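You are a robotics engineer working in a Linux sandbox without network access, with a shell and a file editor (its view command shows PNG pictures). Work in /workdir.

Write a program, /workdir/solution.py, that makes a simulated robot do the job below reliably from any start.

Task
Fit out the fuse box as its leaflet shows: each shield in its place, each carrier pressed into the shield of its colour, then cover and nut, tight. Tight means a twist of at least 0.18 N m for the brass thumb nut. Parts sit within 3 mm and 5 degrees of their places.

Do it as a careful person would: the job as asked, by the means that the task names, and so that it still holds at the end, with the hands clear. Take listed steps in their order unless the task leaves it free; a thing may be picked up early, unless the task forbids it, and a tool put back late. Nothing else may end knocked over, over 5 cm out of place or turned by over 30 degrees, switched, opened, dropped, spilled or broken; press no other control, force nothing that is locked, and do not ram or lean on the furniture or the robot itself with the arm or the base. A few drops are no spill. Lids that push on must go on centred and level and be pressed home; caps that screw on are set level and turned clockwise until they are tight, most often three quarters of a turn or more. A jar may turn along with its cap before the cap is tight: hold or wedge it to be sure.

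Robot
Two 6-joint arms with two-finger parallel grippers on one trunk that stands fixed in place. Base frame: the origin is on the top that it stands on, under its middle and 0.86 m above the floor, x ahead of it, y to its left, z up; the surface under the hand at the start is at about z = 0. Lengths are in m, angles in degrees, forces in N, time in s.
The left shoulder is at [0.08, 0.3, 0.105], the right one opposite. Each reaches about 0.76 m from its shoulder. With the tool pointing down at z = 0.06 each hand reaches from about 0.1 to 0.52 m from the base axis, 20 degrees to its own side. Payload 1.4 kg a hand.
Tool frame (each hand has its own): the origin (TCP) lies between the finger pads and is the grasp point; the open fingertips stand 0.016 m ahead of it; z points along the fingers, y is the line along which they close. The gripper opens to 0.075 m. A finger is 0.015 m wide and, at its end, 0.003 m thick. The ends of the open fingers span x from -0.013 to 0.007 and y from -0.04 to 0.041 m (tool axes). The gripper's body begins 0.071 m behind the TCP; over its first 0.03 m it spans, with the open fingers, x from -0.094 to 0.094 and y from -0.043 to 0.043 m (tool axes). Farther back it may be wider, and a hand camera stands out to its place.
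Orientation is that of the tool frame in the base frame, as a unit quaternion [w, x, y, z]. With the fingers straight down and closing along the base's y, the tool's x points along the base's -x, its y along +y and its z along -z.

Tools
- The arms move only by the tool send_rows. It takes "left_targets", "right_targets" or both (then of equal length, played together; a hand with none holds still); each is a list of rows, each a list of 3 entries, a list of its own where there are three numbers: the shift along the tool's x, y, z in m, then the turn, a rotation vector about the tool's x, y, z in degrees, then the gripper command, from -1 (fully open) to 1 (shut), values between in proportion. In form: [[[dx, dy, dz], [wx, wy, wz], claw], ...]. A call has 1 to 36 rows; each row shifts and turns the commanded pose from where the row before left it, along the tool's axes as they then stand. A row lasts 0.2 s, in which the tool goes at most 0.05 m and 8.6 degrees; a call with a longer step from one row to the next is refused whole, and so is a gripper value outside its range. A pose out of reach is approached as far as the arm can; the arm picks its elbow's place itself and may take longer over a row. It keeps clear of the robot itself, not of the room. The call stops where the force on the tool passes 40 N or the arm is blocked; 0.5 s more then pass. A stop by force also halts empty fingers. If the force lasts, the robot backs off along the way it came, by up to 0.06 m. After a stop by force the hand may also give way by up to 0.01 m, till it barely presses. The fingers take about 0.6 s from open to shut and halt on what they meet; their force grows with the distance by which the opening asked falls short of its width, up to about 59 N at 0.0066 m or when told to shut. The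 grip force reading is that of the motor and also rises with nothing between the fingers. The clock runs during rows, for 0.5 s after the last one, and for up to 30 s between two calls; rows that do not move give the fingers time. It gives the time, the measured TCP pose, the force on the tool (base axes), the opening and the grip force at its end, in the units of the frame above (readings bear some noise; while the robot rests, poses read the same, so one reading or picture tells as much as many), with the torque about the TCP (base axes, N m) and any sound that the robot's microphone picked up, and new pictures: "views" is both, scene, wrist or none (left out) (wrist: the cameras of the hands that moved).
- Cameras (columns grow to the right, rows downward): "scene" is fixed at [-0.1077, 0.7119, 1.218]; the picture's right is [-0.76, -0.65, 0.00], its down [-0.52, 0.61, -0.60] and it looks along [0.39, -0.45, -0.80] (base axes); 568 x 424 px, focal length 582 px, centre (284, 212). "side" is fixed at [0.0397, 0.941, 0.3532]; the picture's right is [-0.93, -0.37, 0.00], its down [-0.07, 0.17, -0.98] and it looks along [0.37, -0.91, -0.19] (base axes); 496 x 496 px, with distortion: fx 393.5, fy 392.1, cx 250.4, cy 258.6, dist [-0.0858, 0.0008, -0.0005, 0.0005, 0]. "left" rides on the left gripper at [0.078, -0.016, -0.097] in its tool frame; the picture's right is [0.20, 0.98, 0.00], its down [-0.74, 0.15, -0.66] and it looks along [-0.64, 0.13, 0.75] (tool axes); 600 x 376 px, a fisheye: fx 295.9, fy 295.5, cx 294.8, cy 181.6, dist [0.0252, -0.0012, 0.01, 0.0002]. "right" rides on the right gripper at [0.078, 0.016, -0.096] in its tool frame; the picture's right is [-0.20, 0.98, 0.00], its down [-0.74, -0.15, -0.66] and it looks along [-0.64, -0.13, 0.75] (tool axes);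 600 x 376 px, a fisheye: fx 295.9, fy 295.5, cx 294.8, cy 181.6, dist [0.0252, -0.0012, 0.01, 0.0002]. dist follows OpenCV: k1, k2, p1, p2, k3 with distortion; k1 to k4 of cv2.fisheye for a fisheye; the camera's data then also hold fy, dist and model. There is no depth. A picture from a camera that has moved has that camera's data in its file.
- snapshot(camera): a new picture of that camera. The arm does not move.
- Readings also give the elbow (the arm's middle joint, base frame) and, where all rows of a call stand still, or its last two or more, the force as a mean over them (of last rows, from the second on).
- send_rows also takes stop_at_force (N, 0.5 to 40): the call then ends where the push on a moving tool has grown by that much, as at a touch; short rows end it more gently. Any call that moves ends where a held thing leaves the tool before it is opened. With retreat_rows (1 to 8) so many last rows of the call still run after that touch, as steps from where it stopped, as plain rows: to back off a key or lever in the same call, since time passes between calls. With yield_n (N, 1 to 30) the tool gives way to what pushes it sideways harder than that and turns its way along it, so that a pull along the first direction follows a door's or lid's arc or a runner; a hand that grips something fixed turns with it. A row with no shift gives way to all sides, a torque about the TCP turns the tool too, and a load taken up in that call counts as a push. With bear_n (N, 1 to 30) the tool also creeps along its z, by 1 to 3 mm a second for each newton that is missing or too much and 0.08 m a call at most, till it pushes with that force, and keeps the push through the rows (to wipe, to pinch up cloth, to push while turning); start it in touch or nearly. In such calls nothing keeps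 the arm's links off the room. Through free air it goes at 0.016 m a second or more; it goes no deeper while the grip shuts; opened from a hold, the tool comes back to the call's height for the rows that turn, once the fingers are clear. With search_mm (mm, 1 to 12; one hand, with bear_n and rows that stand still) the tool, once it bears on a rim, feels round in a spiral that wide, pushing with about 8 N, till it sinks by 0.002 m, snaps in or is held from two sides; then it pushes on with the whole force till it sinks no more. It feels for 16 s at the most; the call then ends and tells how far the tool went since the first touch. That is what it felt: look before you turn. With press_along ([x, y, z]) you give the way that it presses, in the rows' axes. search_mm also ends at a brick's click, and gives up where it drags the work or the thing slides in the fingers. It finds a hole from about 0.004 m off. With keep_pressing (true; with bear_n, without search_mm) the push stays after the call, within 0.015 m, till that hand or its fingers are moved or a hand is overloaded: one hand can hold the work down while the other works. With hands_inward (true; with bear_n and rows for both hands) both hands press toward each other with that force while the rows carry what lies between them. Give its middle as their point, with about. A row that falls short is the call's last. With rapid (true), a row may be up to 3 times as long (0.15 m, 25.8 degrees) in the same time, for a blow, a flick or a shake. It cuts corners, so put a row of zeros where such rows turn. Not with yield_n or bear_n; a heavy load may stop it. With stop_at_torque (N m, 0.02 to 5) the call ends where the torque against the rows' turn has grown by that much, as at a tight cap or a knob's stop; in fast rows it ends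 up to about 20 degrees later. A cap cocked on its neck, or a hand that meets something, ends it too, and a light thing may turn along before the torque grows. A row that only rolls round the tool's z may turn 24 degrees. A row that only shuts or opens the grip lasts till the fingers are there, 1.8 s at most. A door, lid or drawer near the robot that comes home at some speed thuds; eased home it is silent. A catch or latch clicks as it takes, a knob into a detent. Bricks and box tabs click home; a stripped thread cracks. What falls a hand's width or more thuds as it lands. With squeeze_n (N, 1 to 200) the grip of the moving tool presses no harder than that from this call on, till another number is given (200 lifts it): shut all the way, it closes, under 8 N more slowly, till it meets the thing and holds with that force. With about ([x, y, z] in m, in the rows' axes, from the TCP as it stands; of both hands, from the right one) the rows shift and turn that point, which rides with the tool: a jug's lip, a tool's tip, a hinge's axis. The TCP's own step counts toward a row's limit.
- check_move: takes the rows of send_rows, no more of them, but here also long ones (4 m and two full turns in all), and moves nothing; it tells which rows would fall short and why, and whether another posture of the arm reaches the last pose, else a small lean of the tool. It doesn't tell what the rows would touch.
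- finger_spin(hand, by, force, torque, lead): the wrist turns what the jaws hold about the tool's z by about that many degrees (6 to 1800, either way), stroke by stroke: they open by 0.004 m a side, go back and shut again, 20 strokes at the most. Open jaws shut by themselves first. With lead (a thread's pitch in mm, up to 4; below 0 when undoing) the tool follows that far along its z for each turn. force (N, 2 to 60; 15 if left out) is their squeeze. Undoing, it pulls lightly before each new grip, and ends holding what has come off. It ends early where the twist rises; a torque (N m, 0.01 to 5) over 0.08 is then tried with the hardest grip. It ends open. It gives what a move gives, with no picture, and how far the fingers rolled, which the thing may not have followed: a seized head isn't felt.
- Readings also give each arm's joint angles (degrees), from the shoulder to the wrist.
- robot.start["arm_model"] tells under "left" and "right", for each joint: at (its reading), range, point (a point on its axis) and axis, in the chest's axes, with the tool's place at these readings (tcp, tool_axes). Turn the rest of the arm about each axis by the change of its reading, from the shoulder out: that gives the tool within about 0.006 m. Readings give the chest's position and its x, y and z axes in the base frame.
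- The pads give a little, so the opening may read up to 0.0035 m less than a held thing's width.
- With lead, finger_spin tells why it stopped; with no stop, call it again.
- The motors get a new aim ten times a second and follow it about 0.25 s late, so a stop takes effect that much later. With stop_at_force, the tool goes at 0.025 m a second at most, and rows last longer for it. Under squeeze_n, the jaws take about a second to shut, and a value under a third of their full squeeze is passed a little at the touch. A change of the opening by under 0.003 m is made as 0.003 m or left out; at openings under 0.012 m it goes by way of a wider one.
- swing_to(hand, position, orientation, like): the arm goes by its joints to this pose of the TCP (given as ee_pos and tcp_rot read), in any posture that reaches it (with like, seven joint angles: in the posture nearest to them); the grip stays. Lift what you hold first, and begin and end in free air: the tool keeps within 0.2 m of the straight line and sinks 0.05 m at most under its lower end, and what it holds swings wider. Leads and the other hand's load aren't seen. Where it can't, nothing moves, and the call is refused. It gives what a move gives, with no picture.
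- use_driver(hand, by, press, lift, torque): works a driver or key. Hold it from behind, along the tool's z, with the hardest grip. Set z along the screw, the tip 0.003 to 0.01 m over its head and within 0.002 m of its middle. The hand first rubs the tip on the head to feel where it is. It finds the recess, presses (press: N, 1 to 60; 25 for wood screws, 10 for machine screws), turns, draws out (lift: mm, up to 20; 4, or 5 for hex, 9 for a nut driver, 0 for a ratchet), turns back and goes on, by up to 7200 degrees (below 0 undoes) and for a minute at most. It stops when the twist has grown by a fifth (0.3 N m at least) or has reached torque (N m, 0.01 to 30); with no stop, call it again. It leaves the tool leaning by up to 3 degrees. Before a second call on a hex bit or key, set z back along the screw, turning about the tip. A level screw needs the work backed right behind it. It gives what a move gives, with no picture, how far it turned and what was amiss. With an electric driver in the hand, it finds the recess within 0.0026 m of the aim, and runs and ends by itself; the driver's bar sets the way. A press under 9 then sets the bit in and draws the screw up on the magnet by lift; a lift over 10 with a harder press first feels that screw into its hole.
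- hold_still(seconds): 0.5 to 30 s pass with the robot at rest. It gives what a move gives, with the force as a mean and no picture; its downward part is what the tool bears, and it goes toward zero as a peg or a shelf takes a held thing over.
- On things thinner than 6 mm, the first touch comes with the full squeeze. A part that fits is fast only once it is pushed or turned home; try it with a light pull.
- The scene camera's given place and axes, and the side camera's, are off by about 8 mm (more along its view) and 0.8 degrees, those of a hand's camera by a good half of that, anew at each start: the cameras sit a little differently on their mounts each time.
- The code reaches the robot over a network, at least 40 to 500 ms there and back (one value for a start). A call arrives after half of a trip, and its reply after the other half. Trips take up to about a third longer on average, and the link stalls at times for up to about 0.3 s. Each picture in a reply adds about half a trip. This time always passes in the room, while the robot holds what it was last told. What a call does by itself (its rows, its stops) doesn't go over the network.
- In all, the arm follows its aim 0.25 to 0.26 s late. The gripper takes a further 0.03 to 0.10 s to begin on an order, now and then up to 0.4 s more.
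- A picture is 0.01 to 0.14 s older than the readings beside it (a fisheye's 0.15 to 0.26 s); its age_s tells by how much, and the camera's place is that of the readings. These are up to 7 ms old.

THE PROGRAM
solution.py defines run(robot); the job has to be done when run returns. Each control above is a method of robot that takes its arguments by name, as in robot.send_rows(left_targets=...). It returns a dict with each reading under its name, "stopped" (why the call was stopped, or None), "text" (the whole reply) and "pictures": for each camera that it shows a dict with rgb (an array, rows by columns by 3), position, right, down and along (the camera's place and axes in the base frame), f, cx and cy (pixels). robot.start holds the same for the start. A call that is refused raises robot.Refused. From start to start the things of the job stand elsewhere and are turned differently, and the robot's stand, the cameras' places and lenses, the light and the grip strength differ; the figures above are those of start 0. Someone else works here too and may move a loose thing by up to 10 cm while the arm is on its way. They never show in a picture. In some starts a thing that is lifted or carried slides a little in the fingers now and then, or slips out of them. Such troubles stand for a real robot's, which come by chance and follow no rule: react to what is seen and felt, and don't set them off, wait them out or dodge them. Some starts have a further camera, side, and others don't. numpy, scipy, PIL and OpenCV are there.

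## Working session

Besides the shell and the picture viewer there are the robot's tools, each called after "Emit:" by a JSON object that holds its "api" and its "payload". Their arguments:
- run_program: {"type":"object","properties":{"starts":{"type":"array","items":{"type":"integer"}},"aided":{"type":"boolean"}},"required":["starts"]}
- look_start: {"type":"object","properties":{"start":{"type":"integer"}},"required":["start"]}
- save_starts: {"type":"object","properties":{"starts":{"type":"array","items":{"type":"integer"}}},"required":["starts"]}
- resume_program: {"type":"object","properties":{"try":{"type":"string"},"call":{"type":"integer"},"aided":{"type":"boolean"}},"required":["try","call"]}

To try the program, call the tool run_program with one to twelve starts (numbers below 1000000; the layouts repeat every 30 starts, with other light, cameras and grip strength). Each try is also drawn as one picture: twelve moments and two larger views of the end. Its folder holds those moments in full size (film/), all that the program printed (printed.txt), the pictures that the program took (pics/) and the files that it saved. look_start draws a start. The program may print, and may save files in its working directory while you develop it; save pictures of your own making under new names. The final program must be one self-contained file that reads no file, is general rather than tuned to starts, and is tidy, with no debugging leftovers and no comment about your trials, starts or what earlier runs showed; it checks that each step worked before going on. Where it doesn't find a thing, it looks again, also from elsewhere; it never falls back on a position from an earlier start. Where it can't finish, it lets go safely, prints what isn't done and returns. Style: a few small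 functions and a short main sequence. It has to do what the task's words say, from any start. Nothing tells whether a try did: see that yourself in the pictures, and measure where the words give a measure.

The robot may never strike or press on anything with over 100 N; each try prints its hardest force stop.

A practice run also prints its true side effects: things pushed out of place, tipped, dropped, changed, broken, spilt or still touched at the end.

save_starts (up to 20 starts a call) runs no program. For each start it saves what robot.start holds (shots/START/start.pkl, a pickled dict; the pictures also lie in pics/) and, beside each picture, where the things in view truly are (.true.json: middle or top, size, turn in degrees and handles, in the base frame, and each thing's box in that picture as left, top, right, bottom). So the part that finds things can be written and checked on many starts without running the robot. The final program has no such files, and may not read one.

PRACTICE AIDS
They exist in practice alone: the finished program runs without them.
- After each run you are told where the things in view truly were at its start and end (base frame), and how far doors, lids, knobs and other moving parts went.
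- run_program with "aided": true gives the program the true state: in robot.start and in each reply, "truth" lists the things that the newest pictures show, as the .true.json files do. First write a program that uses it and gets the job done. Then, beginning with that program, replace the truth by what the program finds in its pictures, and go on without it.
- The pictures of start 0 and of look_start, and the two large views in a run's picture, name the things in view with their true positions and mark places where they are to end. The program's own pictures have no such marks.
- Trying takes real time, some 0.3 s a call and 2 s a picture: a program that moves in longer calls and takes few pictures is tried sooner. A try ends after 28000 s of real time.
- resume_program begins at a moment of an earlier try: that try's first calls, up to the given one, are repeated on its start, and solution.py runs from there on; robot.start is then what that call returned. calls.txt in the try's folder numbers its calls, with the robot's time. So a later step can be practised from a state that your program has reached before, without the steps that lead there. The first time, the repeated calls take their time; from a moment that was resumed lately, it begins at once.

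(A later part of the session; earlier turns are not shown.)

```bash
cd /workdir/dev; wc -l src/*.py; cat build.sh
```

```text
   98 src/a_poses.py
  159 src/b_shapes.py
  187 src/c_view.py
  220 src/d_arm.py
  122 src/e_survey.py
  315 src/f_steps.py
  193 src/g_fallen.py
  201 src/h_job.py
 1495 total
#!/bin/sh
# build.sh [experiment.py] : library -> dev/sol.py ; practice program -> solution.py (quiet)
cd /workdir/dev
cat src/*.py | grep -v '# DEV$' > sol.py
cat src/*.py $1 harness.py | grep -v 'print(f"Trying again' > ../solution.py
python -m pyflakes sol.py 2>/dev/null
```

```bash
cd /workdir/dev; cat src/g_fallen.py
```

```text
# ---------------------------------------------------------------- a shield or carrier that has gone astray

BARE = {SHIELD: SHIELD, CARRIER: bare_carrier_shape()}
TUMBLES = [turn(z=yaw) @ turn(x=roll) @ turn(y=pitch)
           for roll, yaws, pitches in ((0, 180, 16), (45, 360, 4), (90, 90, 4))
           for yaw in range(0, yaws, 15) for pitch in np.arange(pitches) * 360 / pitches]
FLIPS = turn(), turn(z=180)

Goal = namedtuple("Goal", "bonus arms tilt place final")
Move = namedtuple("Move", "merit arm pose grip goal")


def tinted(view, colour):
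    """Where the view has that colour."""
    red, green, blue = np.moveaxis(view.rgb, 2, 0)
    return np.float32(view.free) * {
        "red": (red > 1.9 * green) & (red > 50),
        "yellow": (green > 2.2 * blue) & (green > 0.68 * red) & (red > 60),
        "blue": (blue > 1.25 * green) & (blue > 25),
        "white": (blue > 0.72 * red) & (red > 0.8 * blue) & (red > 70)}[colour]


def patches(view, tint, shape, base):
    """The places of the patches of the tint, at the height of such a thing that lies there."""
    x, y = view.ground(2)
    along, across, _ = np.moveaxis(apply(inv(base.pose), np.dstack([x, y, 0 * x])), 2, 0)
    places = np.dstack([x, y, 5 + 0.4 * shape.size[2] + DECK * within(along, across + 14, 130, 60)])
    share = sample(tint, view.project(np.eye(4), places))
    excess = cv2.GaussianBlur(share, (0, 0), 4.5) - cv2.GaussianBlur(share, (0, 0), 14)
    peaks = (excess == cv2.dilate(excess, np.ones((9, 9)))) & (excess > 0.2)
    return places[peaks & within(x - 290, y - 20, 210, 330)]


def rate(views, tints, shape, pose, doubt, spans):
    """Fits the shape to each view in turn, and tells how well its edges and colour agree with them, and its pose."""
    body = shape.body(0.75)
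    for span in spans:
        ratings = []
        for view, tint in zip(views, tints):
            fit = view.fit(BARE[shape], pose, [doubt] * 6, span)
            seen = view.in_sight(fit.pose, body)
            share = sample(tint, view.project(fit.pose, body)[None])[0][seen].sum() / max(seen.sum(), 25)
            discord = norm(between(pose @ shape.middle, fit.pose @ shape.middle)) / 12
            ratings.append(fit.score * share * min(1, fit.count / 55) / (1 + discord ** 2))
            pose = fit.pose if fit.score > 0.3 else pose
    return np.mean(ratings), pose


def guesses(view, tint, shape, place):
    """The ratings and poses of such a thing that lies at that place in any way, the likeliest first."""
    poses = view.sweep(BARE[shape], [shift(*place) @ tumble @ inv(shape.middle) for tumble in TUMBLES], 15)[:24]
    return sorted((rate([view], [tint], shape, pose, 8, (0, 0)) for pose in poses), key=lambda pair: -pair[0])


def gap(boxes, points):
    """How far the points stay out of the boxes; below zero, how deep they are in."""
    return np.maximum(boxes[:, 0] - points[:, None], points[:, None] - boxes[:, 1]).max(2).min()


def leeway(things, points):
    """How far the points stay from the table and from the things."""
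    return min(points[:, 2].min(), *(gap(thing.shape.boxes, apply(inv(thing.pose), points)) for thing in things))


def inspect(bench, thing, middle):
    """Looks at a spot from three sides, and tells the best rating of a pose of the thing there, and that pose."""
    arm, shape, edge = bench.nearer(middle), thing.shape, bench.right.parking[1, 3]
    poses = [flat(*middle[:2, 3], 122, yaw) @ shift(x=-35) @ pointing_down() for yaw in (0, -70, 70, -35, 35, -105)]
    for pose in poses:
        pose[:2, 3] = np.clip(pose[:2, 3], (150, edge + 20), (400, 310))
    views = list(islice(bench.views((arm, pose) for pose in poses if (pose @ arm.mount)[1, 3] > edge), 3))
    tints, found = [tinted(view, thing.colour) for view in views], []
    for k, (view, tint) in enumerate(zip(views, tints), 1):
        for place in patches(view, tint, shape, bench.base):
            if apart(shift(*place), middle) < 45:
                found += [rate(views[k:] + views[:k], tints[k:] + tints[:k], shape, pose, 3, (21, 6, 0))
                          for _, pose in guesses(view, tint, shape, place)[:10]]
    solids = [other for other in bench.others(thing)        # the light cover may have been knocked aside
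              if other.shape is not COVER or thing.colour == "white"]
    found = [(rating, pose) for rating, pose in found if leeway(solids, apply(pose, shape.body(0.75))) > -3]
    rating, pose = max(found, key=lambda pair: pair[0], default=(0, middle))
    along, across = between(bench.base.pose, pose @ shape.middle)[:2]
    if thing.colour == "white" and within(along, across + 52, 122, 16):     # the label's print fits almost any pose
        rating -= 0.15
    if shape is SHIELD and slant(pose) > 90:        # its two faces are alike
        pose = pose @ shift(z=shape.size[2]) @ turn(y=180)
    note('inspect', thing, middle[:3, 3], '-> %.2f' % rating, (pose @ shift(z=shape.size[2] / 2))[:3, 3], 'slant %.0f' % slant(pose), true_of(thing, pose))  # DEV
    for view in views: show(view, BARE[shape], view.fit(BARE[shape], pose, [3] * 6, 6).pose)  # DEV
    return rating, pose


def find_astray(bench, thing):
    """Finds a shield or carrier however it lies. The longer the search lasts, the poorer a match will do."""
    shape, best = thing.shape, (0, None)
    known = [other.pose @ other.shape.middle for other in bench.others(thing) if other.colour == thing.colour]
    for count, view in enumerate(bench.outlooks(thing.pose)):
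        tint = tinted(view, thing.colour)
        found = [guesses(view, tint, shape, place)[0] for place in patches(view, tint, shape, bench.base)]
        note('find', thing, ['%.2f %s' % (r, (p @ shape.middle)[:3, 3]) for r, p in found if r > 0.3])  # DEV
        for middle in best_first((rating - apart(pose, thing.pose) / 500, pose @ shape.middle)
                                 for rating, pose in found if rating > 0.35):
            if best[0] < 0.42 and all(norm((middle - place)[:3, 3]) > 17 for place in known):
                known.append(middle)
                best = max(best, inspect(bench, thing, middle), key=lambda pair: pair[0])
        if best[0] > max(0.25, 0.42 - 0.02 * count):
            thing.pose, thing.astray = best[1], True
            return
    raise Stuck(f"the {thing} is nowhere to be seen")


def room_boxes(things):
    """What the palm keeps out of: the trays, the racks, and whatever stands beyond them."""
    (x, y), (rack_x, rack_y) = (np.mean([thing.pose[:2, 3] for thing in things if thing.shape is shape], 0)
                                for shape in (SHIELD, CARRIER))
    return np.array([[(0, -500, -50), (700, 500, 10)], [(x + 175, -500, 0), (700, 500, 100)],
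                     [(rack_x - 170, rack_y - 70, 0), (rack_x + 130, rack_y + 70, 28)],
                     [(0, -700, 0), (700, y - 300, 200)]])


def merit(bench, thing, tool, opening):
    """How good a pose of the open hand is: clear of everything, but little tilted, and not tried in vain before."""
    fingers = np.linspace(FINGER[[0, 1, 2, 3]], FINGER[[7, 6, 8, 8]], 9).reshape(-1, 3) + (0, opening / 2, 0)
    fingers, palm = apply(tool, np.vstack([fingers, fingers * (1, -1, 1)])), apply(tool, PALM)
    others = bench.others(thing)
    return (min(3, leeway(others, fingers), leeway(others, palm) - 8, gap(bench.room, palm) - 6)
            - (slant(tool @ pointing_down()) / 70) ** 2 - 8 * sum(norm(between(tool, old)) < 25 for old in thing.tried))


def can_work(bench, arm, tool):
    """Whether the hand gets to that pose from above, with some tilt to spare."""
    return (not (arm is bench.left and bench.is_crowded(tool))
            and arm.reaches(*(shift(z=up) @ tool @ turn(y=spare) for up in (0, 35) for spare in (-4, 4)))
            and any(arm.reaches(arm.raised(tool, lean, CLEAR + 25)) for lean in LEANS))


def best_move(bench, thing, lying, goals):
    """The best way to take the thing, if it lies so, to one of the goals."""
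    shape, moves = thing.shape, []
    beyond = shape.middle[2, 3] - shape.size[2] + GRIPS[shape].depth
    for arm, flip, across, pitch in product(bench.arms, FLIPS, (0, 90), range(0, 360, 6)):
        grip = shape.middle @ turn(z=across + 180 * (arm is bench.right)) @ turn(y=pitch) @ shift(z=beyond - TIP)
        pose, opening = lying @ flip, shape.girth(inv(grip)) + GRIPS[shape].margin
        near = [goal for goal in goals if arm in goal.arms and not (across and goal.final)
                and slant(goal.place @ grip @ pointing_down()) < goal.tilt]
        if near and slant(pose @ grip @ pointing_down()) < 60 and arm.reaches(pose @ grip):
            first = merit(bench, thing, pose @ grip, opening)
            moves += [Move(first + merit(bench, thing, goal.place @ grip, opening) + goal.bonus, arm, pose, grip, goal)
                      for goal in near if first > -45]
    return next((move for move in sorted(moves, key=lambda move: -move.merit)
                 if all(can_work(bench, move.arm, pose @ move.grip) for pose in (move.goal.place, move.pose))), None)


def goals_for(bench, thing, seat):
    """The ways that the thing can go into, and the poses in the shield tray that lead on to them or tip it over."""
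    shape = thing.shape
    ways = [Goal(4, [bench.left], 20, level(seat), True)]
    rests = [level(spot) for spot in bench.free_spots(thing)]
    if shape is CARRIER:
        ways.append(Goal(4, [bench.right], 66, level(bench.last_way()[0].pose), True))
        ways = [way._replace(place=way.place @ shift(z=SEATED + 2)) for way in ways]
        x, y = np.mean([spot[:2, 3] for spot in bench.spots], 0)
        rests = [flat(x + dx, y - 10, 0, yaw) for dx, yaw in product((-30, 30), (-60, -45, -30, 135, 150, 165))]
    goals = list(ways)
    for rest in rests:
        poses = [rest @ tip @ turn(y=90 * (shape is CARRIER)) @ inv(shape.middle)
                 for tip in (turn(), turn(y=40), turn(y=-40), turn(x=50), turn(x=-50))]
        poses = [shift(z=TRAY - apply(pose, shape.body(1))[:, 2].min()) @ pose for pose in poses]
        onward = best_move(bench, thing, poses[0], ways)
        goals += [Goal(onward.merit - 10 + 2 * (pose is poses[0]), bench.arms, 45, pose @ flip, False)
                  for pose in poses for flip in FLIPS if onward]
    return goals


def pick_up(bench, thing, seat):
    """Gets the thing into a hand that can set it in its seat or, a carrier, in the last way; by stages if need be."""
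    goals = goals_for(bench, thing, seat)
    for _ in range(4):
        move = best_move(bench, thing, stance(thing.pose), goals)
        if move is None:
            break
        note('move', thing, '%.1f' % move.merit, move.arm.side, 'tilts %.0f %.0f' % (slant(move.pose @ move.grip @ pointing_down()), slant(move.goal.place @ move.grip @ pointing_down())), 'girth', thing.shape.girth(inv(move.grip)), 'to', move.goal.place[:3, 3], 'slant %.0f' % slant(move.goal.place), 'final' * move.goal.final)  # DEV
        if move.pose[:3, 1] @ thing.pose[:3, 1] < 0:
            thing.pose = thing.pose @ turn(z=180)
        thing.tried.append(move.pose @ move.grip)
        bench.seize(move.arm, thing, move.grip)
        thing.tried, thing.astray = [], False
        if move.goal.final:
            return
        bench.set_down(move.arm, move.goal.place)
        find_astray(bench, thing)
    raise Stuck(f"the {thing} lies where no hand can take it on from")
```

```bash
cd /workdir/dev; cat src/h_job.py; cat x_slip.py
```

```text
# ---------------------------------------------------------------- the steps of the leaflet

NUT_SEAT = shift(z=COVER.size[2])
NUT_WIDTH = 25
PITCH = 1       # of the stud's thread


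def is_at(thing, place, height):
    return apart(thing.pose, place) < 4.5 and between(place, thing.pose)[2] < height


def check_seated(bench, thing, seat, most):
    """Looks whether a thing that was just let go sits level in its seat on the base."""
    view = bench.look(bench.left)
    bench.refit(view, thing, (3, 3, 3, 3, 3, 3), 8, 0.3)
    bench.refit(view, bench.base, KNOWN, 0, 0.25)
    offset = inv(bench.base.pose @ seat) @ thing.pose
    note('PLACED', thing, between(np.eye(4), offset), true_rel(thing, bench.base, seat))  # DEV
    if slant(offset) > 3.5 or not is_at(thing, bench.base.pose @ seat, most):
        raise Amiss(f"the {thing} does not sit in its place")
    bench.base.parts[thing] = seat


def fit_shield(bench, shield, x):
    arm, base = bench.left, bench.base
    bench.fetch(shield, base.pose @ shift(x=x))
    bench.line_up(arm, base, shift(x=x + 0.8), 4)
    bench.settle(arm, base.pose @ shift(x=x + 0.8), (2, 0), 0.7)
    check_seated(bench, shield, shift(x=x), 3)


def push_home(arm):
    """Pushes straight down, slowly and firmly, and tells whether a clip was heard to snap."""
    reply = arm.slide(*[(0, 0, -down) for down in np.arange(2, 36, 1.5)], stop_at_force=27)
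    return "snap" in str(reply.get("heard"))


def press_top(bench, carrier, shield):
    """A carrier that jammed in the grip is free to right itself under the shut fingertips."""
    arm = bench.left
    above = shift(z=GRIPS[CARRIER].depth) @ level(shield.pose) @ holding(arm, CARRIER, shield.pose)
    arm.steer(shift(z=12) @ above)
    arm.grip(0)
    arm.steer(shift(z=5) @ above)
    snapped = push_home(arm)
    note('   pressed', between(shield.pose, arm.pose() @ shift(z=TIP + CARRIER.size[2]) @ pointing_down()), arm.force, snapped)  # DEV
    arm.rise(25)
    arm.grip(OPEN)
    if not snapped:
        bench.refit(bench.look(arm), carrier, (1, 1, 4, 1, 1, 1), 10, 0.3)
        if not is_at(carrier, shield.pose, SEATED + 3):
            raise Amiss(f"the {carrier} is not home")


def fit_carrier(bench, carrier, shield):
    arm = bench.left
    bench.fetch(carrier, shield.pose)
    if not is_at(carrier, shield.pose, 7):          # one that is in its clip would lift the base if pulled
        bench.plug(arm, shield)
    snapped = push_home(arm)
    note('   pushed', between(shield.pose, arm.pose() @ arm.grasp), arm.force, snapped)  # DEV
    bench.let_go(arm)
    carrier.pose = shield.pose @ shift(z=SEATED)
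    if not snapped:
        press_top(bench, carrier, shield)
    note('PLACED', carrier, between(shield.pose, carrier.pose))  # DEV
    bench.base.parts[carrier] = bench.base.parts[shield] @ shift(z=SEATED)


def fit_cover(bench, cover):
    arm, base, seat = bench.left, bench.base, np.eye(4)
    arm.opening = OPEN                              # the cover will hide most of the base, so that is measured first
    bench.go(arm, level(base.pose) @ shift(z=82) @ pointing_down())
    bench.refit(bench.look(arm), base, NEAR, 12)
    bench.fetch(cover, base.pose)
    bench.line_up(arm, base, seat, 38, KNOWN)
    place = base.pose @ shift(y=-0.4)
    for height in (34, 28, 23, 19, 15, 12, 6):
        bench.lower(arm, place, height)
        bench.check_sunk(arm, place, height + 4)
    bench.settle(arm, place, (0, -1), 2)
    check_seated(bench, cover, seat, 2.5)


def start_nut(bench, nut):
    """Sets the nut on the stud and turns it till a light pull shows that the thread has taken it."""
    arm, base = bench.left, bench.base
    bench.fetch(nut, base.pose @ NUT_SEAT)
    bench.line_up(arm, base, NUT_SEAT, 7.5)
    seat = level(base.pose) @ NUT_SEAT
    bench.lower(arm, seat, 6)
    arm.press(3)
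    arm.renew_command()
    note('   set', between(seat, arm.pose() @ arm.grasp), arm.force)  # DEV
    arm.follow([seat @ flat(0, 0, 5.5, -yaw) @ inv(arm.grasp) for yaw in range(5, 41, 5)])
    before = arm.pose()[2, 3]  # DEV
    arm.slide((0, 0, 4), (0, 0, 8))
    note('   pull', arm.pose()[2, 3] - before, arm.force)  # DEV
    if arm.force[2] > -4.5:
        raise Amiss("the thread has not taken the nut")
    arm.slide((0, 0, -4), (0, 0, -7))
    arm.load, base.parts[nut] = None, NUT_SEAT @ shift(z=6)


class Wrench:
    """Turns the nut with the left wrist. The readings err differently at each yaw, so the nut's place is kept for each."""

    def __init__(self, bench, nut):
        self.bench, self.nut, self.arm = bench, nut, bench.left
        self.seat = level(bench.base.pose) @ NUT_SEAT
        self.height = between(NUT_SEAT, bench.base.parts[nut])[2]
        self.arm.grip(NUT_WIDTH + GRIPS[NUT].margin)
        self.yaws, self.places = np.linspace(-45, 135, 4), np.zeros((4, 2))
        if apart(self.arm.pose(), self.seat) > 12:
            bench.go(self.arm, shift(z=15) @ self.tool(0))
        last = next((yaw for yaw in (-45, -30, -15) if self.arm.clears(self.arc(yaw - 8, 20))), 0)
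        first = next((yaw for yaw in (135, 105, 75) if self.arm.clears(self.arc(yaw + 8, 20))), 45)
        self.yaws = np.linspace(last, first, 4)
        for k, yaw in enumerate(self.yaws):
            self.places[k:] += self.drift(yaw, 3, 8 if k else 15)
        note('   strokes', self.yaws, self.places.ravel())  # DEV

    def tool(self, yaw):
        x, y = (np.interp(yaw, self.yaws, values) for values in self.places.T)
        return self.seat @ flat(x, y, self.height / 2 + 5, yaw) @ pointing_down() @ shift(z=-TIP)

    def yaw(self):
        return heading(inv(self.seat) @ self.arm.pose() @ pointing_down())

    def arc(self, last, step, sink=0):
        shares = np.linspace(0, 1, int(np.clip(abs(self.yaw() - last) / step, 0, 35)) + 2)[1:]
        return [shift(z=-sink * share) @ self.tool(self.yaw() + share * (last - self.yaw())) for share in shares]

    def drift(self, yaw, doubt, span):
        """Turns the open hand to that yaw, and tells how far the nut shows from its place there."""
        self.arm.follow(self.arc(yaw, 20), rapid=True)
        self.arm.steer(self.arm.goal)
        self.nut.pose = expected = self.tool(yaw) @ shift(z=TIP + 5 - self.height / 2) @ pointing_down()
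        self.bench.refit(self.bench.look(self.arm), self.nut, (doubt, doubt, 0.1, 0.3, 0.3, 1), span, 0.3)
        return (inv(self.seat) @ (self.nut.pose - expected))[:2, 3]

    def stroke(self, torque):
        """Gives the nut one turn of the wrist, and tells whether it resisted with that torque."""
        arm, opening = self.arm, NUT_WIDTH + GRIPS[NUT].margin
        drift = self.drift(self.yaws[-1], 1.5, 6)
        self.places += drift
        if norm(drift) > 0.7:
            arm.steer(self.tool(self.yaws[-1]))
        arm.grip(0, squeeze_n=200)
        if abs(arm.width - NUT_WIDTH) > 3.5:
            arm.grip(opening)
            raise Amiss("the fingers did not close well on the nut", self.nut)
        reply = arm.follow(self.arc(self.yaws[0], 5, 1.5), stop_at_torque=torque)
        self.height = max(0, self.height - PITCH * (self.yaws[-1] - self.yaw()) / 360)
        self.bench.base.parts[self.nut] = NUT_SEAT @ shift(z=self.height)
        note('   stroke %.1f %.2f' % (self.height, torque), drift, bool(reply["stopped"]), reply["left_moment"], arm.force, '%.0f' % self.yaw(), reply.get("heard"), true_rel(self.nut, self.bench.base, NUT_SEAT))  # DEV
        arm.grip(opening)
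        if reply["stopped"]:
            arm.renew_command()
        return "torque" in (reply["stopped"] or "")


def fit_nut(bench, nut):
    """The nut is tight once it is down on the cover and has stopped two strokes running."""
    if nut not in bench.base.parts:
        start_nut(bench, nut)
    wrench, stops, torque = Wrench(bench, nut), 0, 0.32
    for _ in range(int(3400 / np.ptp(wrench.yaws))):
        stops = stops + 1 if wrench.stroke(torque) else 0
        if stops >= 2 and wrench.height < 2:
            bench.left.rise(30)
            return
        if wrench.height == 0:                      # N m; a weak grip may slip before the higher torques
            torque = max(0.22, torque - 0.025)
    raise Amiss("the nut is not tight")


def run(robot):
    bench = Bench(robot)
    to_do = [f"{part} {way}" for part in ("shield", "carrier") for way in range(1, 7)] + ["cover", "nut"]
    try:
        bench.look_round()
        save_state('survey', bench)  # DEV
        shields = []
        for way, (colour, x) in enumerate(WAYS, 1):
            shields.append(bench.claim(SHIELD, colour))
            bench.persist(fit_shield, shields[-1], x)
            to_do.remove(f"shield {way}")
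        save_state('shields', bench)  # DEV
        for way in (3, 2, 1, 5, 4, 6):      # no carrier on the camera's side of the next one, where that can be helped
            bench.persist(fit_carrier, bench.claim(CARRIER, WAYS[way - 1][0]), shields[way - 1])
            to_do.remove(f"carrier {way}")
        save_state('carriers', bench)  # DEV
        for name, shape, step in ("cover", COVER, fit_cover), ("nut", NUT, fit_nut):
            bench.persist(step, bench.claim(shape))
            to_do.remove(name)
            save_state(name, bench)  # DEV
    except (Amiss, Stuck, robot.Refused) as trouble:
        print(f"Stopped: {trouble}.")
    bench.withdraw()
    print("Not done: " + ", ".join(to_do) + "." if to_do else "The fuse box is fitted out.")

_send = Arm.send
PLAN = {}
def _slipping(arm, poses, **options):
    thing = arm.load
    plan = PLAN.get(thing)
    if not plan or plan[0] != arm.side or options:
        return _send(arm, poses, **options)
    k = plan[1]
    if k >= len(poses) - 1:
        plan[1] -= len(poses) - 1
        return _send(arm, poses, **options)
    del PLAN[thing]
    poses = (poses + [poses[-1]] * 2)[:min(k + 3, 36)]
    rows = arm.rows(poses)
    for row in rows[arm.side + '_targets'][min(k, 33):]: row[2] = -0.75 if thing.shape is not COVER else -1
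    arm.note(arm.robot.send_rows(**rows))
    arm.command = poses[-1]
    note('DROP', thing, arm.side, arm.pose()[:3, 3])
    arm.grip(0)
Arm.send = _slipping


def trial(bench, step, thing, *more, sides=('left',), chance=1):
    if RNG.random() < chance:
        PLAN[thing] = [RNG.choice(sides), int(RNG.integers(3, 24))]
    try:
        bench.persist(step, thing, *more)
        note('RESULT ok', thing, 'nodrop' * (thing in PLAN))
    except (Amiss, Stuck, REC.Refused) as trouble:
        note('RESULT failed', thing, trouble)
        raise
    finally:
        PLAN.clear()


def run(robot):
    global RNG
    RNG = np.random.default_rng(int(_os.getcwd().split('start')[-1]))
    bench = Bench(robot)
    try:
        bench.look_round()
        save_state('survey', bench)
        shields = []
        for colour, x in WAYS:
            shields.append(bench.claim(SHIELD, colour))
            trial(bench, fit_shield, shields[-1], x, chance=CHANCE[0])
        save_state('shields', bench)
        for way in (3, 2, 1, 5, 4, 6)[:COUNT]:
            trial(bench, fit_carrier, bench.claim(CARRIER, WAYS[way - 1][0]), shields[way - 1], sides=['left', 'right'] if way < 6 else ['right'], chance=CHANCE[1])
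            save_state('way%d' % way, bench)
        if COUNT == 6:
            trial(bench, fit_cover, bench.claim(COVER), chance=CHANCE[2])
            save_state('cover', bench)
            trial(bench, fit_nut, bench.claim(NUT), sides=['left', 'right'], chance=CHANCE[3])
    except (Amiss, Stuck, robot.Refused) as trouble:
        print('Stopped', trouble)
    bench.withdraw()
COUNT, CHANCE = 3, (0.7, 0.8, 0, 0)
```

```bash
cd /workdir/dev; cat src/f_steps.py
```

```text
# ---------------------------------------------------------------- taking and setting down

Grip = namedtuple("Grip", "depth margin squeeze")
GRIPS = {SHIELD: Grip(6.5, 7, 25), CARRIER: Grip(15, 7, 50), COVER: Grip(22, 16, 20), NUT: Grip(9, 10.5, 35)}
SLIDES = [twist((x, 0, z, 0, pitch, 0)) for x, z, pitch in product((-4, 0, 4), (0, 4, 8), (-12, -6, 0, 6, 12))]
HELD = (2, 0.3, 2, 0.2, 1.5, 0.2)   # how far a held thing may lie from its guess
LOOSE = (5, 5, 3, 1.2, 1.2, 5)      # and one that stands loosely on its blades
NEAR = (3, 3, 1.5, 0.7, 0.7, 2)     # and one that was measured before
KNOWN = (0.5, 1, 0.5, 0.3, 0.3, 0.5)    # and one that was measured from nearly the same posture


def facing(arm, shape, pose):
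    """The round nut's pose turned as suits the arm; any other thing's as it is."""
    return flat(*pose[:3, 3], {"left": -90, "right": 165}[arm.side]) if shape is NUT else pose


def holding(arm, shape, *places):
    """The tool's pose on such a thing, with the least tilt that reaches all the places; else None."""
    tilts, spare = range(0, 16, 2), 0
    if arm.side == "right" and shape is CARRIER:    # the last way takes the wrist near to its limit
        tilts, spare = range(0, 28, 2), 4
    if arm.side == "right" and shape is NUT:        # it lies near the shoulder, so the hand leans away from that
        tilts = range(-15, 16, 5)
    for tilt in tilts:
        grips = [shift(z=shape.size[2] - GRIPS[shape].depth) @ pointing_down(180 * (arm.side == "right"), tried)
                 @ shift(z=-TIP) for tried in (tilt, tilt - spare)]
        if all(arm.reaches(shift(z=up) @ level(facing(arm, shape, place)) @ grip)
               for place, up, grip in product(places, (0, 34), grips)):
            return grips[0]
    return None


def squared(grasp):
    """A thing's pose in the tool's frame once the fingers have centred and squared it."""
    askew = np.cross(grasp[:3, :3] @ np.round(grasp[1, :3]), (0, 1, 0))
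    return shift(grasp[0, 3], 0, grasp[2, 3]) @ turn(*np.degrees(askew)) @ shift(*-grasp[:3, 3]) @ grasp


class Bench:
    """The two arms, what is known of the things, and the handling that all steps share."""

    def __init__(self, robot):
        self.arms = self.left, self.right = Arm(robot, "left"), Arm(robot, "right")
        self.things, self.spots, self.claimed = [], [], []
        self.base = self.room = None

    def look_round(self):
        self.things = survey(self.arms)
        self.spots = [thing.pose for thing in self.things if thing.shape is SHIELD]
        self.right.wait_at(np.clip(min((spot[1, 3] for spot in self.spots), default=0) - 200, -320, -250))
        self.base = self.claim(BASE)
        self.room = room_boxes(self.things)

    def claim(self, shape, colour=""):
        """Such a thing that no step has had yet, the one nearest to the left shoulder."""
        free = [thing for thing in self.things
                if (thing.shape, thing.colour) == (shape, colour) and thing not in self.claimed]
        if not free:
            free = [Thing(shape, colour, shift(280, 200 if shape in (BASE, COVER) else -150))]
            self.find(free[0])
            self.things += free
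        self.claimed.append(min(free, key=lambda thing: apart(thing.pose, shift(*self.left.points[0]))))
        return self.claimed[-1]

    def outlooks(self, near):
        """Yields a view from over that pose, then from each lookout, nearest first, then from beside each."""
        lookouts = sorted(((arm, lookout) for arm in self.arms for lookout in LOOKOUTS[arm.side]),
                          key=lambda pair: apart(shift(*pair[1][:2]), near))
        arm = self.nearer(near)
        poses = [(arm, flat(*near[:2, 3], 135, -50 if arm is self.left else 10) @ pointing_down())]
        poses += [(arm, shift(x + 30 * k, y, z + 15 * k) @ pointing_down(yaw - 20 * k, tilt))
                  for k in (0, 1) for arm, (x, y, z, yaw, tilt) in lookouts]
        return self.views(poses)

    def nearer(self, pose):
        return self.left if pose[1, 3] > -50 else self.right

    def views(self, poses):
        """Yields a view from each of the arms' poses that there is a way to."""
        for arm, pose in poses:
            arm.opening = arm.opening if arm.load else OPEN
            with suppress(Stuck):
                self.go(arm, pose, exact=False)
                yield self.look(arm)

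    def find(self, thing):
        """Looks for a thing that is not where it was."""
        if self.base and thing in self.base.parts:
            thing = self.base
        if thing.shape in (SHIELD, CARRIER):
            return find_astray(self, thing)
        kinds = [(thing.whole(), floor) for floor in thing.shape.floors]
        for view in self.outlooks(thing.pose):
            found = [seen.fit.pose for seen in sightings(view, kinds, FINE) if self.could_be(thing, seen)]
            note('find', thing, [p[:3, 3] for p in found])  # DEV
            if found:
                thing.pose = level(min(found, key=lambda pose: apart(pose, thing.pose)))
                for part, seat in thing.parts.items():
                    part.pose = thing.pose @ seat
                return
        raise Stuck(f"the {thing} is nowhere to be seen")

    def could_be(self, thing, seen):
        """Whether a sighting is good, and stands on something."""
        pose = seen.fit.pose
        return seen.fit.score > 0.5 and (
            thing.shape is BASE or (pose[2, 3] > 20) == within(*between(self.base.pose, pose)[:2], 122, 66))

    def go(self, arm, pose, exact=True):
        """Parks the other arm, and takes this one to the pose."""
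        for other in self.arms:
            if other is not arm:
                other.park()
        arm.travel(pose, exact=exact)

    def others(self, thing):
        return [other for other in self.things if other is not thing and other not in thing.parts]

    def around(self, thing):
        return [(other.shape, other.pose) for other in self.others(thing) if apart(other.pose, thing.pose) < 170]

    def free_spots(self, thing):
        return [spot for spot in self.spots if all(apart(spot, other.pose) > 45 for other in self.others(thing))]

    def is_crowded(self, pose):
        """Whether the left hand would meet the waiting right one there."""
        return pose[1, 3] < self.right.parking[1, 3] + 175

    def refit(self, view, thing, doubt, span=0, least=0.4):
        """Measures a thing anew where it is expected to stand."""
        view.blockers = self.around(thing)
        guess = level(thing.pose) if slant(thing.pose) < 4 else thing.pose
        fit = view.fit(thing.whole(), guess, doubt, span, (-2, 0, 2))
        note('   ', thing, '%.2f' % fit.score, fit.count, between(thing.pose, fit.pose))  # DEV
        show(view, thing.whole(), fit.pose)  # DEV
        if fit.score >= least:
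            thing.pose = fit.pose
        elif fit.count > 30 or doubt is not KNOWN:      # what is known and hidden stays as it was
            raise Amiss(f"the {thing} is not where it should be", thing)

    def look(self, arm):
        """A view through the hand's camera; it also tells how a held thing lies in the fingers now."""
        view, thing = arm.look(), arm.load
        if thing:
            thing.pose = arm.pose() @ squared(arm.grasp)
            view.blockers = self.around(thing)
            fits = [view.fit(thing.shape, thing.pose, HELD, 8)]
            fits += [view.fit(thing.shape, arm.pose() @ slide @ squared(arm.grasp), HELD) for slide in SLIDES]
            fit = max(fits, key=lambda fit: fit.score + 0.15 * (fit is fits[0]))
            note('    held', thing, '%.2f' % fit.score, 'SLID' * (fit is not fits[0]), between(thing.pose, fit.pose))  # DEV
            show(view, thing.shape, fit.pose)  # DEV
            thing.pose, arm.grasp = fit.pose, inv(arm.pose()) @ fit.pose
            view.blockers = [(thing.shape, thing.pose)]
            view.mask_fingers()
        return view

    def take(self, arm, thing, place):
        """Grips the thing in a way that also reaches the place."""
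        grip = holding(arm, thing.shape, thing.pose, place)
        if grip is None:
            raise Stuck(f"the {thing} is out of reach")
        thing.pose = facing(arm, thing.shape, thing.pose)
        self.seize(arm, thing, grip)

    def seize(self, arm, thing, grip):
        """Comes down round the thing, and shuts the fingers with the tool at the grip's pose on it."""
        (depth, margin, squeeze), width = GRIPS[thing.shape], thing.shape.girth(inv(grip))

        def over(height):
            tool = stance(thing.pose) @ grip
            return shift(*height * ((0, 0, 1) - tool[2, 1] * tool[:3, 1])) @ tool

        note('take', thing, arm.side, 'tilt %.0f' % slant(over(0) @ pointing_down()), thing.pose[:3, 3])  # DEV
        arm.opening = width + margin
        self.go(arm, over(depth + 18))
        for span, least, heights in (12, 0.4, (depth + 12, depth + 7)), (5, 0.33, (depth + 3, depth / 2, 0)):
            self.refit(self.look(arm), thing, LOOSE if thing.shape is CARRIER else FINE, span, least)
            for height in heights:
                arm.steer(over(height))
                if (arm.pose() - arm.goal)[2, 3] > 6:
                    arm.rise(25)
                    raise Amiss(f"something is in the way to the {thing}", thing)
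        arm.grip(0, squeeze_n=squeeze)
        note('   width %.1f' % arm.width)  # DEV
        if abs(arm.width + 0.6 - width) > 3.5:
            arm.grip(width + margin)
            raise Amiss(f"the fingers did not close well on the {thing}", thing)
        arm.load, arm.grasp, arm.source = thing, inv(arm.pose()) @ thing.pose, stance(thing.pose)

    def line_up(self, arm, anchor, seat, rim, doubt=NEAR):
        """Brings the held thing straight over its seat on the anchor, to just above the rim that it has to pass."""
        above, thing = level(anchor.pose) @ seat @ shift(z=rim + 18) @ inv(arm.grasp), arm.load
        if not arm.reaches(above):
            self.set_down(arm, arm.source)
            raise Amiss(f"the {thing} has slid in the fingers", thing)
        arm.rise(30)
        self.go(arm, above)
        for span, least, heights in (12, 0.42, (13, 8)), (5, 0.3, (4.5, 2)):
            self.refit(self.look(arm), anchor, doubt, span, least)
            note('   rel', between(anchor.pose @ seat, arm.load.pose), true_rel(arm.load, anchor, seat))  # DEV
            for height in heights:
                self.lower(arm, anchor.pose @ seat, rim + height)

    def lower(self, arm, place, height):
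        arm.steer(place @ shift(z=height) @ inv(arm.grasp))

    def height(self, arm, place):
        note('   down', between(place, arm.pose() @ arm.grasp), arm.force, sounds())  # DEV
        return between(place, arm.pose() @ arm.grasp)[2]

    def check_sunk(self, arm, place, height):
        """Raises Amiss unless the held thing has come down to that height over its place."""
        if self.height(arm, place) > height or arm.force[2] > 18:
            raise Amiss(f"the {arm.load} is caught on an edge")

    def settle(self, arm, place, aside, height):
        """Sets the held thing on the deck; while it rests above that height, on a rib, it is tried to either side."""
        for attempt, side in enumerate((0, 1, -1, 0)):
            tried = place @ shift(*np.multiply(side, aside))
            if attempt:
                arm.rise(9)
                self.lower(arm, tried, 6)
            self.lower(arm, tried, 0)
            arm.press(3)
            if self.height(arm, place) < height:
                break
        self.check_sunk(arm, place, 2.8)
        self.let_go(arm)

    def let_go(self, arm):
        thing, arm.load = arm.load, None
        thing.pose = arm.pose() @ arm.grasp
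        arm.grip(thing.shape.girth(arm.grasp) + GRIPS[thing.shape].margin)
        arm.rise(25)

    def set_down(self, arm, place):
        """Sets the held thing on a bare place."""
        arm.rise(30)
        self.go(arm, shift(z=28) @ place @ inv(arm.grasp))
        self.look(arm)
        for height in (22, 16, 10, 4):
            arm.steer(shift(z=height) @ place @ inv(arm.grasp))
        arm.press(2)
        self.let_go(arm)

    def plug(self, arm, shield):
        """Puts the held carrier's blades into the shield."""
        self.line_up(arm, shield, np.eye(4), 12)
        self.lower(arm, shield.pose, 3)
        self.check_sunk(arm, shield.pose, 7)

    def last_way(self):
        """The last way's shield and its seat."""
        return max(self.base.parts.items(), key=lambda pair: pair[1][0, 3])

    def pass_on(self, thing):
        """The right hand leaves the thing within the left one's reach: a carrier in the last way, else in the tray."""
        arm = self.right
        if thing.shape is CARRIER:
            shield, seat = self.last_way()
            if not arm.load:
                self.take(arm, thing, shield.pose)
            self.plug(arm, shield)
            if thing.colour != shield.colour:       # only the way's own colour meets its clip
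                self.lower(arm, shield.pose, SEATED + 2)
            self.let_go(arm)
            shield.pose = self.base.pose @ seat     # back to the left hand's measure of it
            thing.pose = shield.pose @ shift(z=CLIPPED if thing.colour == shield.colour else SEATED)
            return
        spots = [facing(arm, thing.shape, spot) for spot in self.free_spots(thing)
                 if not self.is_crowded(spot) and all(holding(hand, thing.shape, spot) is not None for hand in self.arms)]
        if not spots:
            raise Stuck(f"there is no free spot to hand the {thing} over")
        spot = min(spots, key=lambda spot: spot[0, 3])
        if not arm.load:
            self.take(arm, thing, spot)
        self.set_down(arm, spot)

    def fetch(self, thing, place):
        """Gets the thing into the left hand."""
        if thing.astray:
            pick_up(self, thing, place)
        if not self.left.load:
            if self.right.load or self.is_crowded(thing.pose) or holding(self.left, thing.shape, thing.pose, place) is None:
                self.pass_on(thing)
            self.take(self.left, thing, place)

    def persist(self, step, *things):
        """Runs a step till it works, and looks again for whatever goes missing in it."""
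        lost, troubles = None, []
        while len(troubles) < 12 and max(map(troubles.count, troubles), default=0) < 5:
            try:
                if self.left.load and self.left.load.shape is COVER:        # it hides what has to be measured anew
                    self.set_down(self.left, self.left.source)
                if lost:
                    self.find(lost)
                    lost = None
                return step(self, *things)
            except Amiss as trouble:
                print(f"Trying again: {trouble}.")
                note('AMISS', trouble)  # DEV
                lost = trouble.lost or lost
                troubles.append(str(trouble))
        raise Stuck(f"the {things[0]} would not go into its place")

    def withdraw(self):
        for arm in self.arms:
            try:
                if arm.load:
                    self.set_down(arm, arm.source)
                arm.park()
            except (Amiss, Stuck, arm.robot.Refused) as trouble:
                print(f"While withdrawing: {trouble}.")
```

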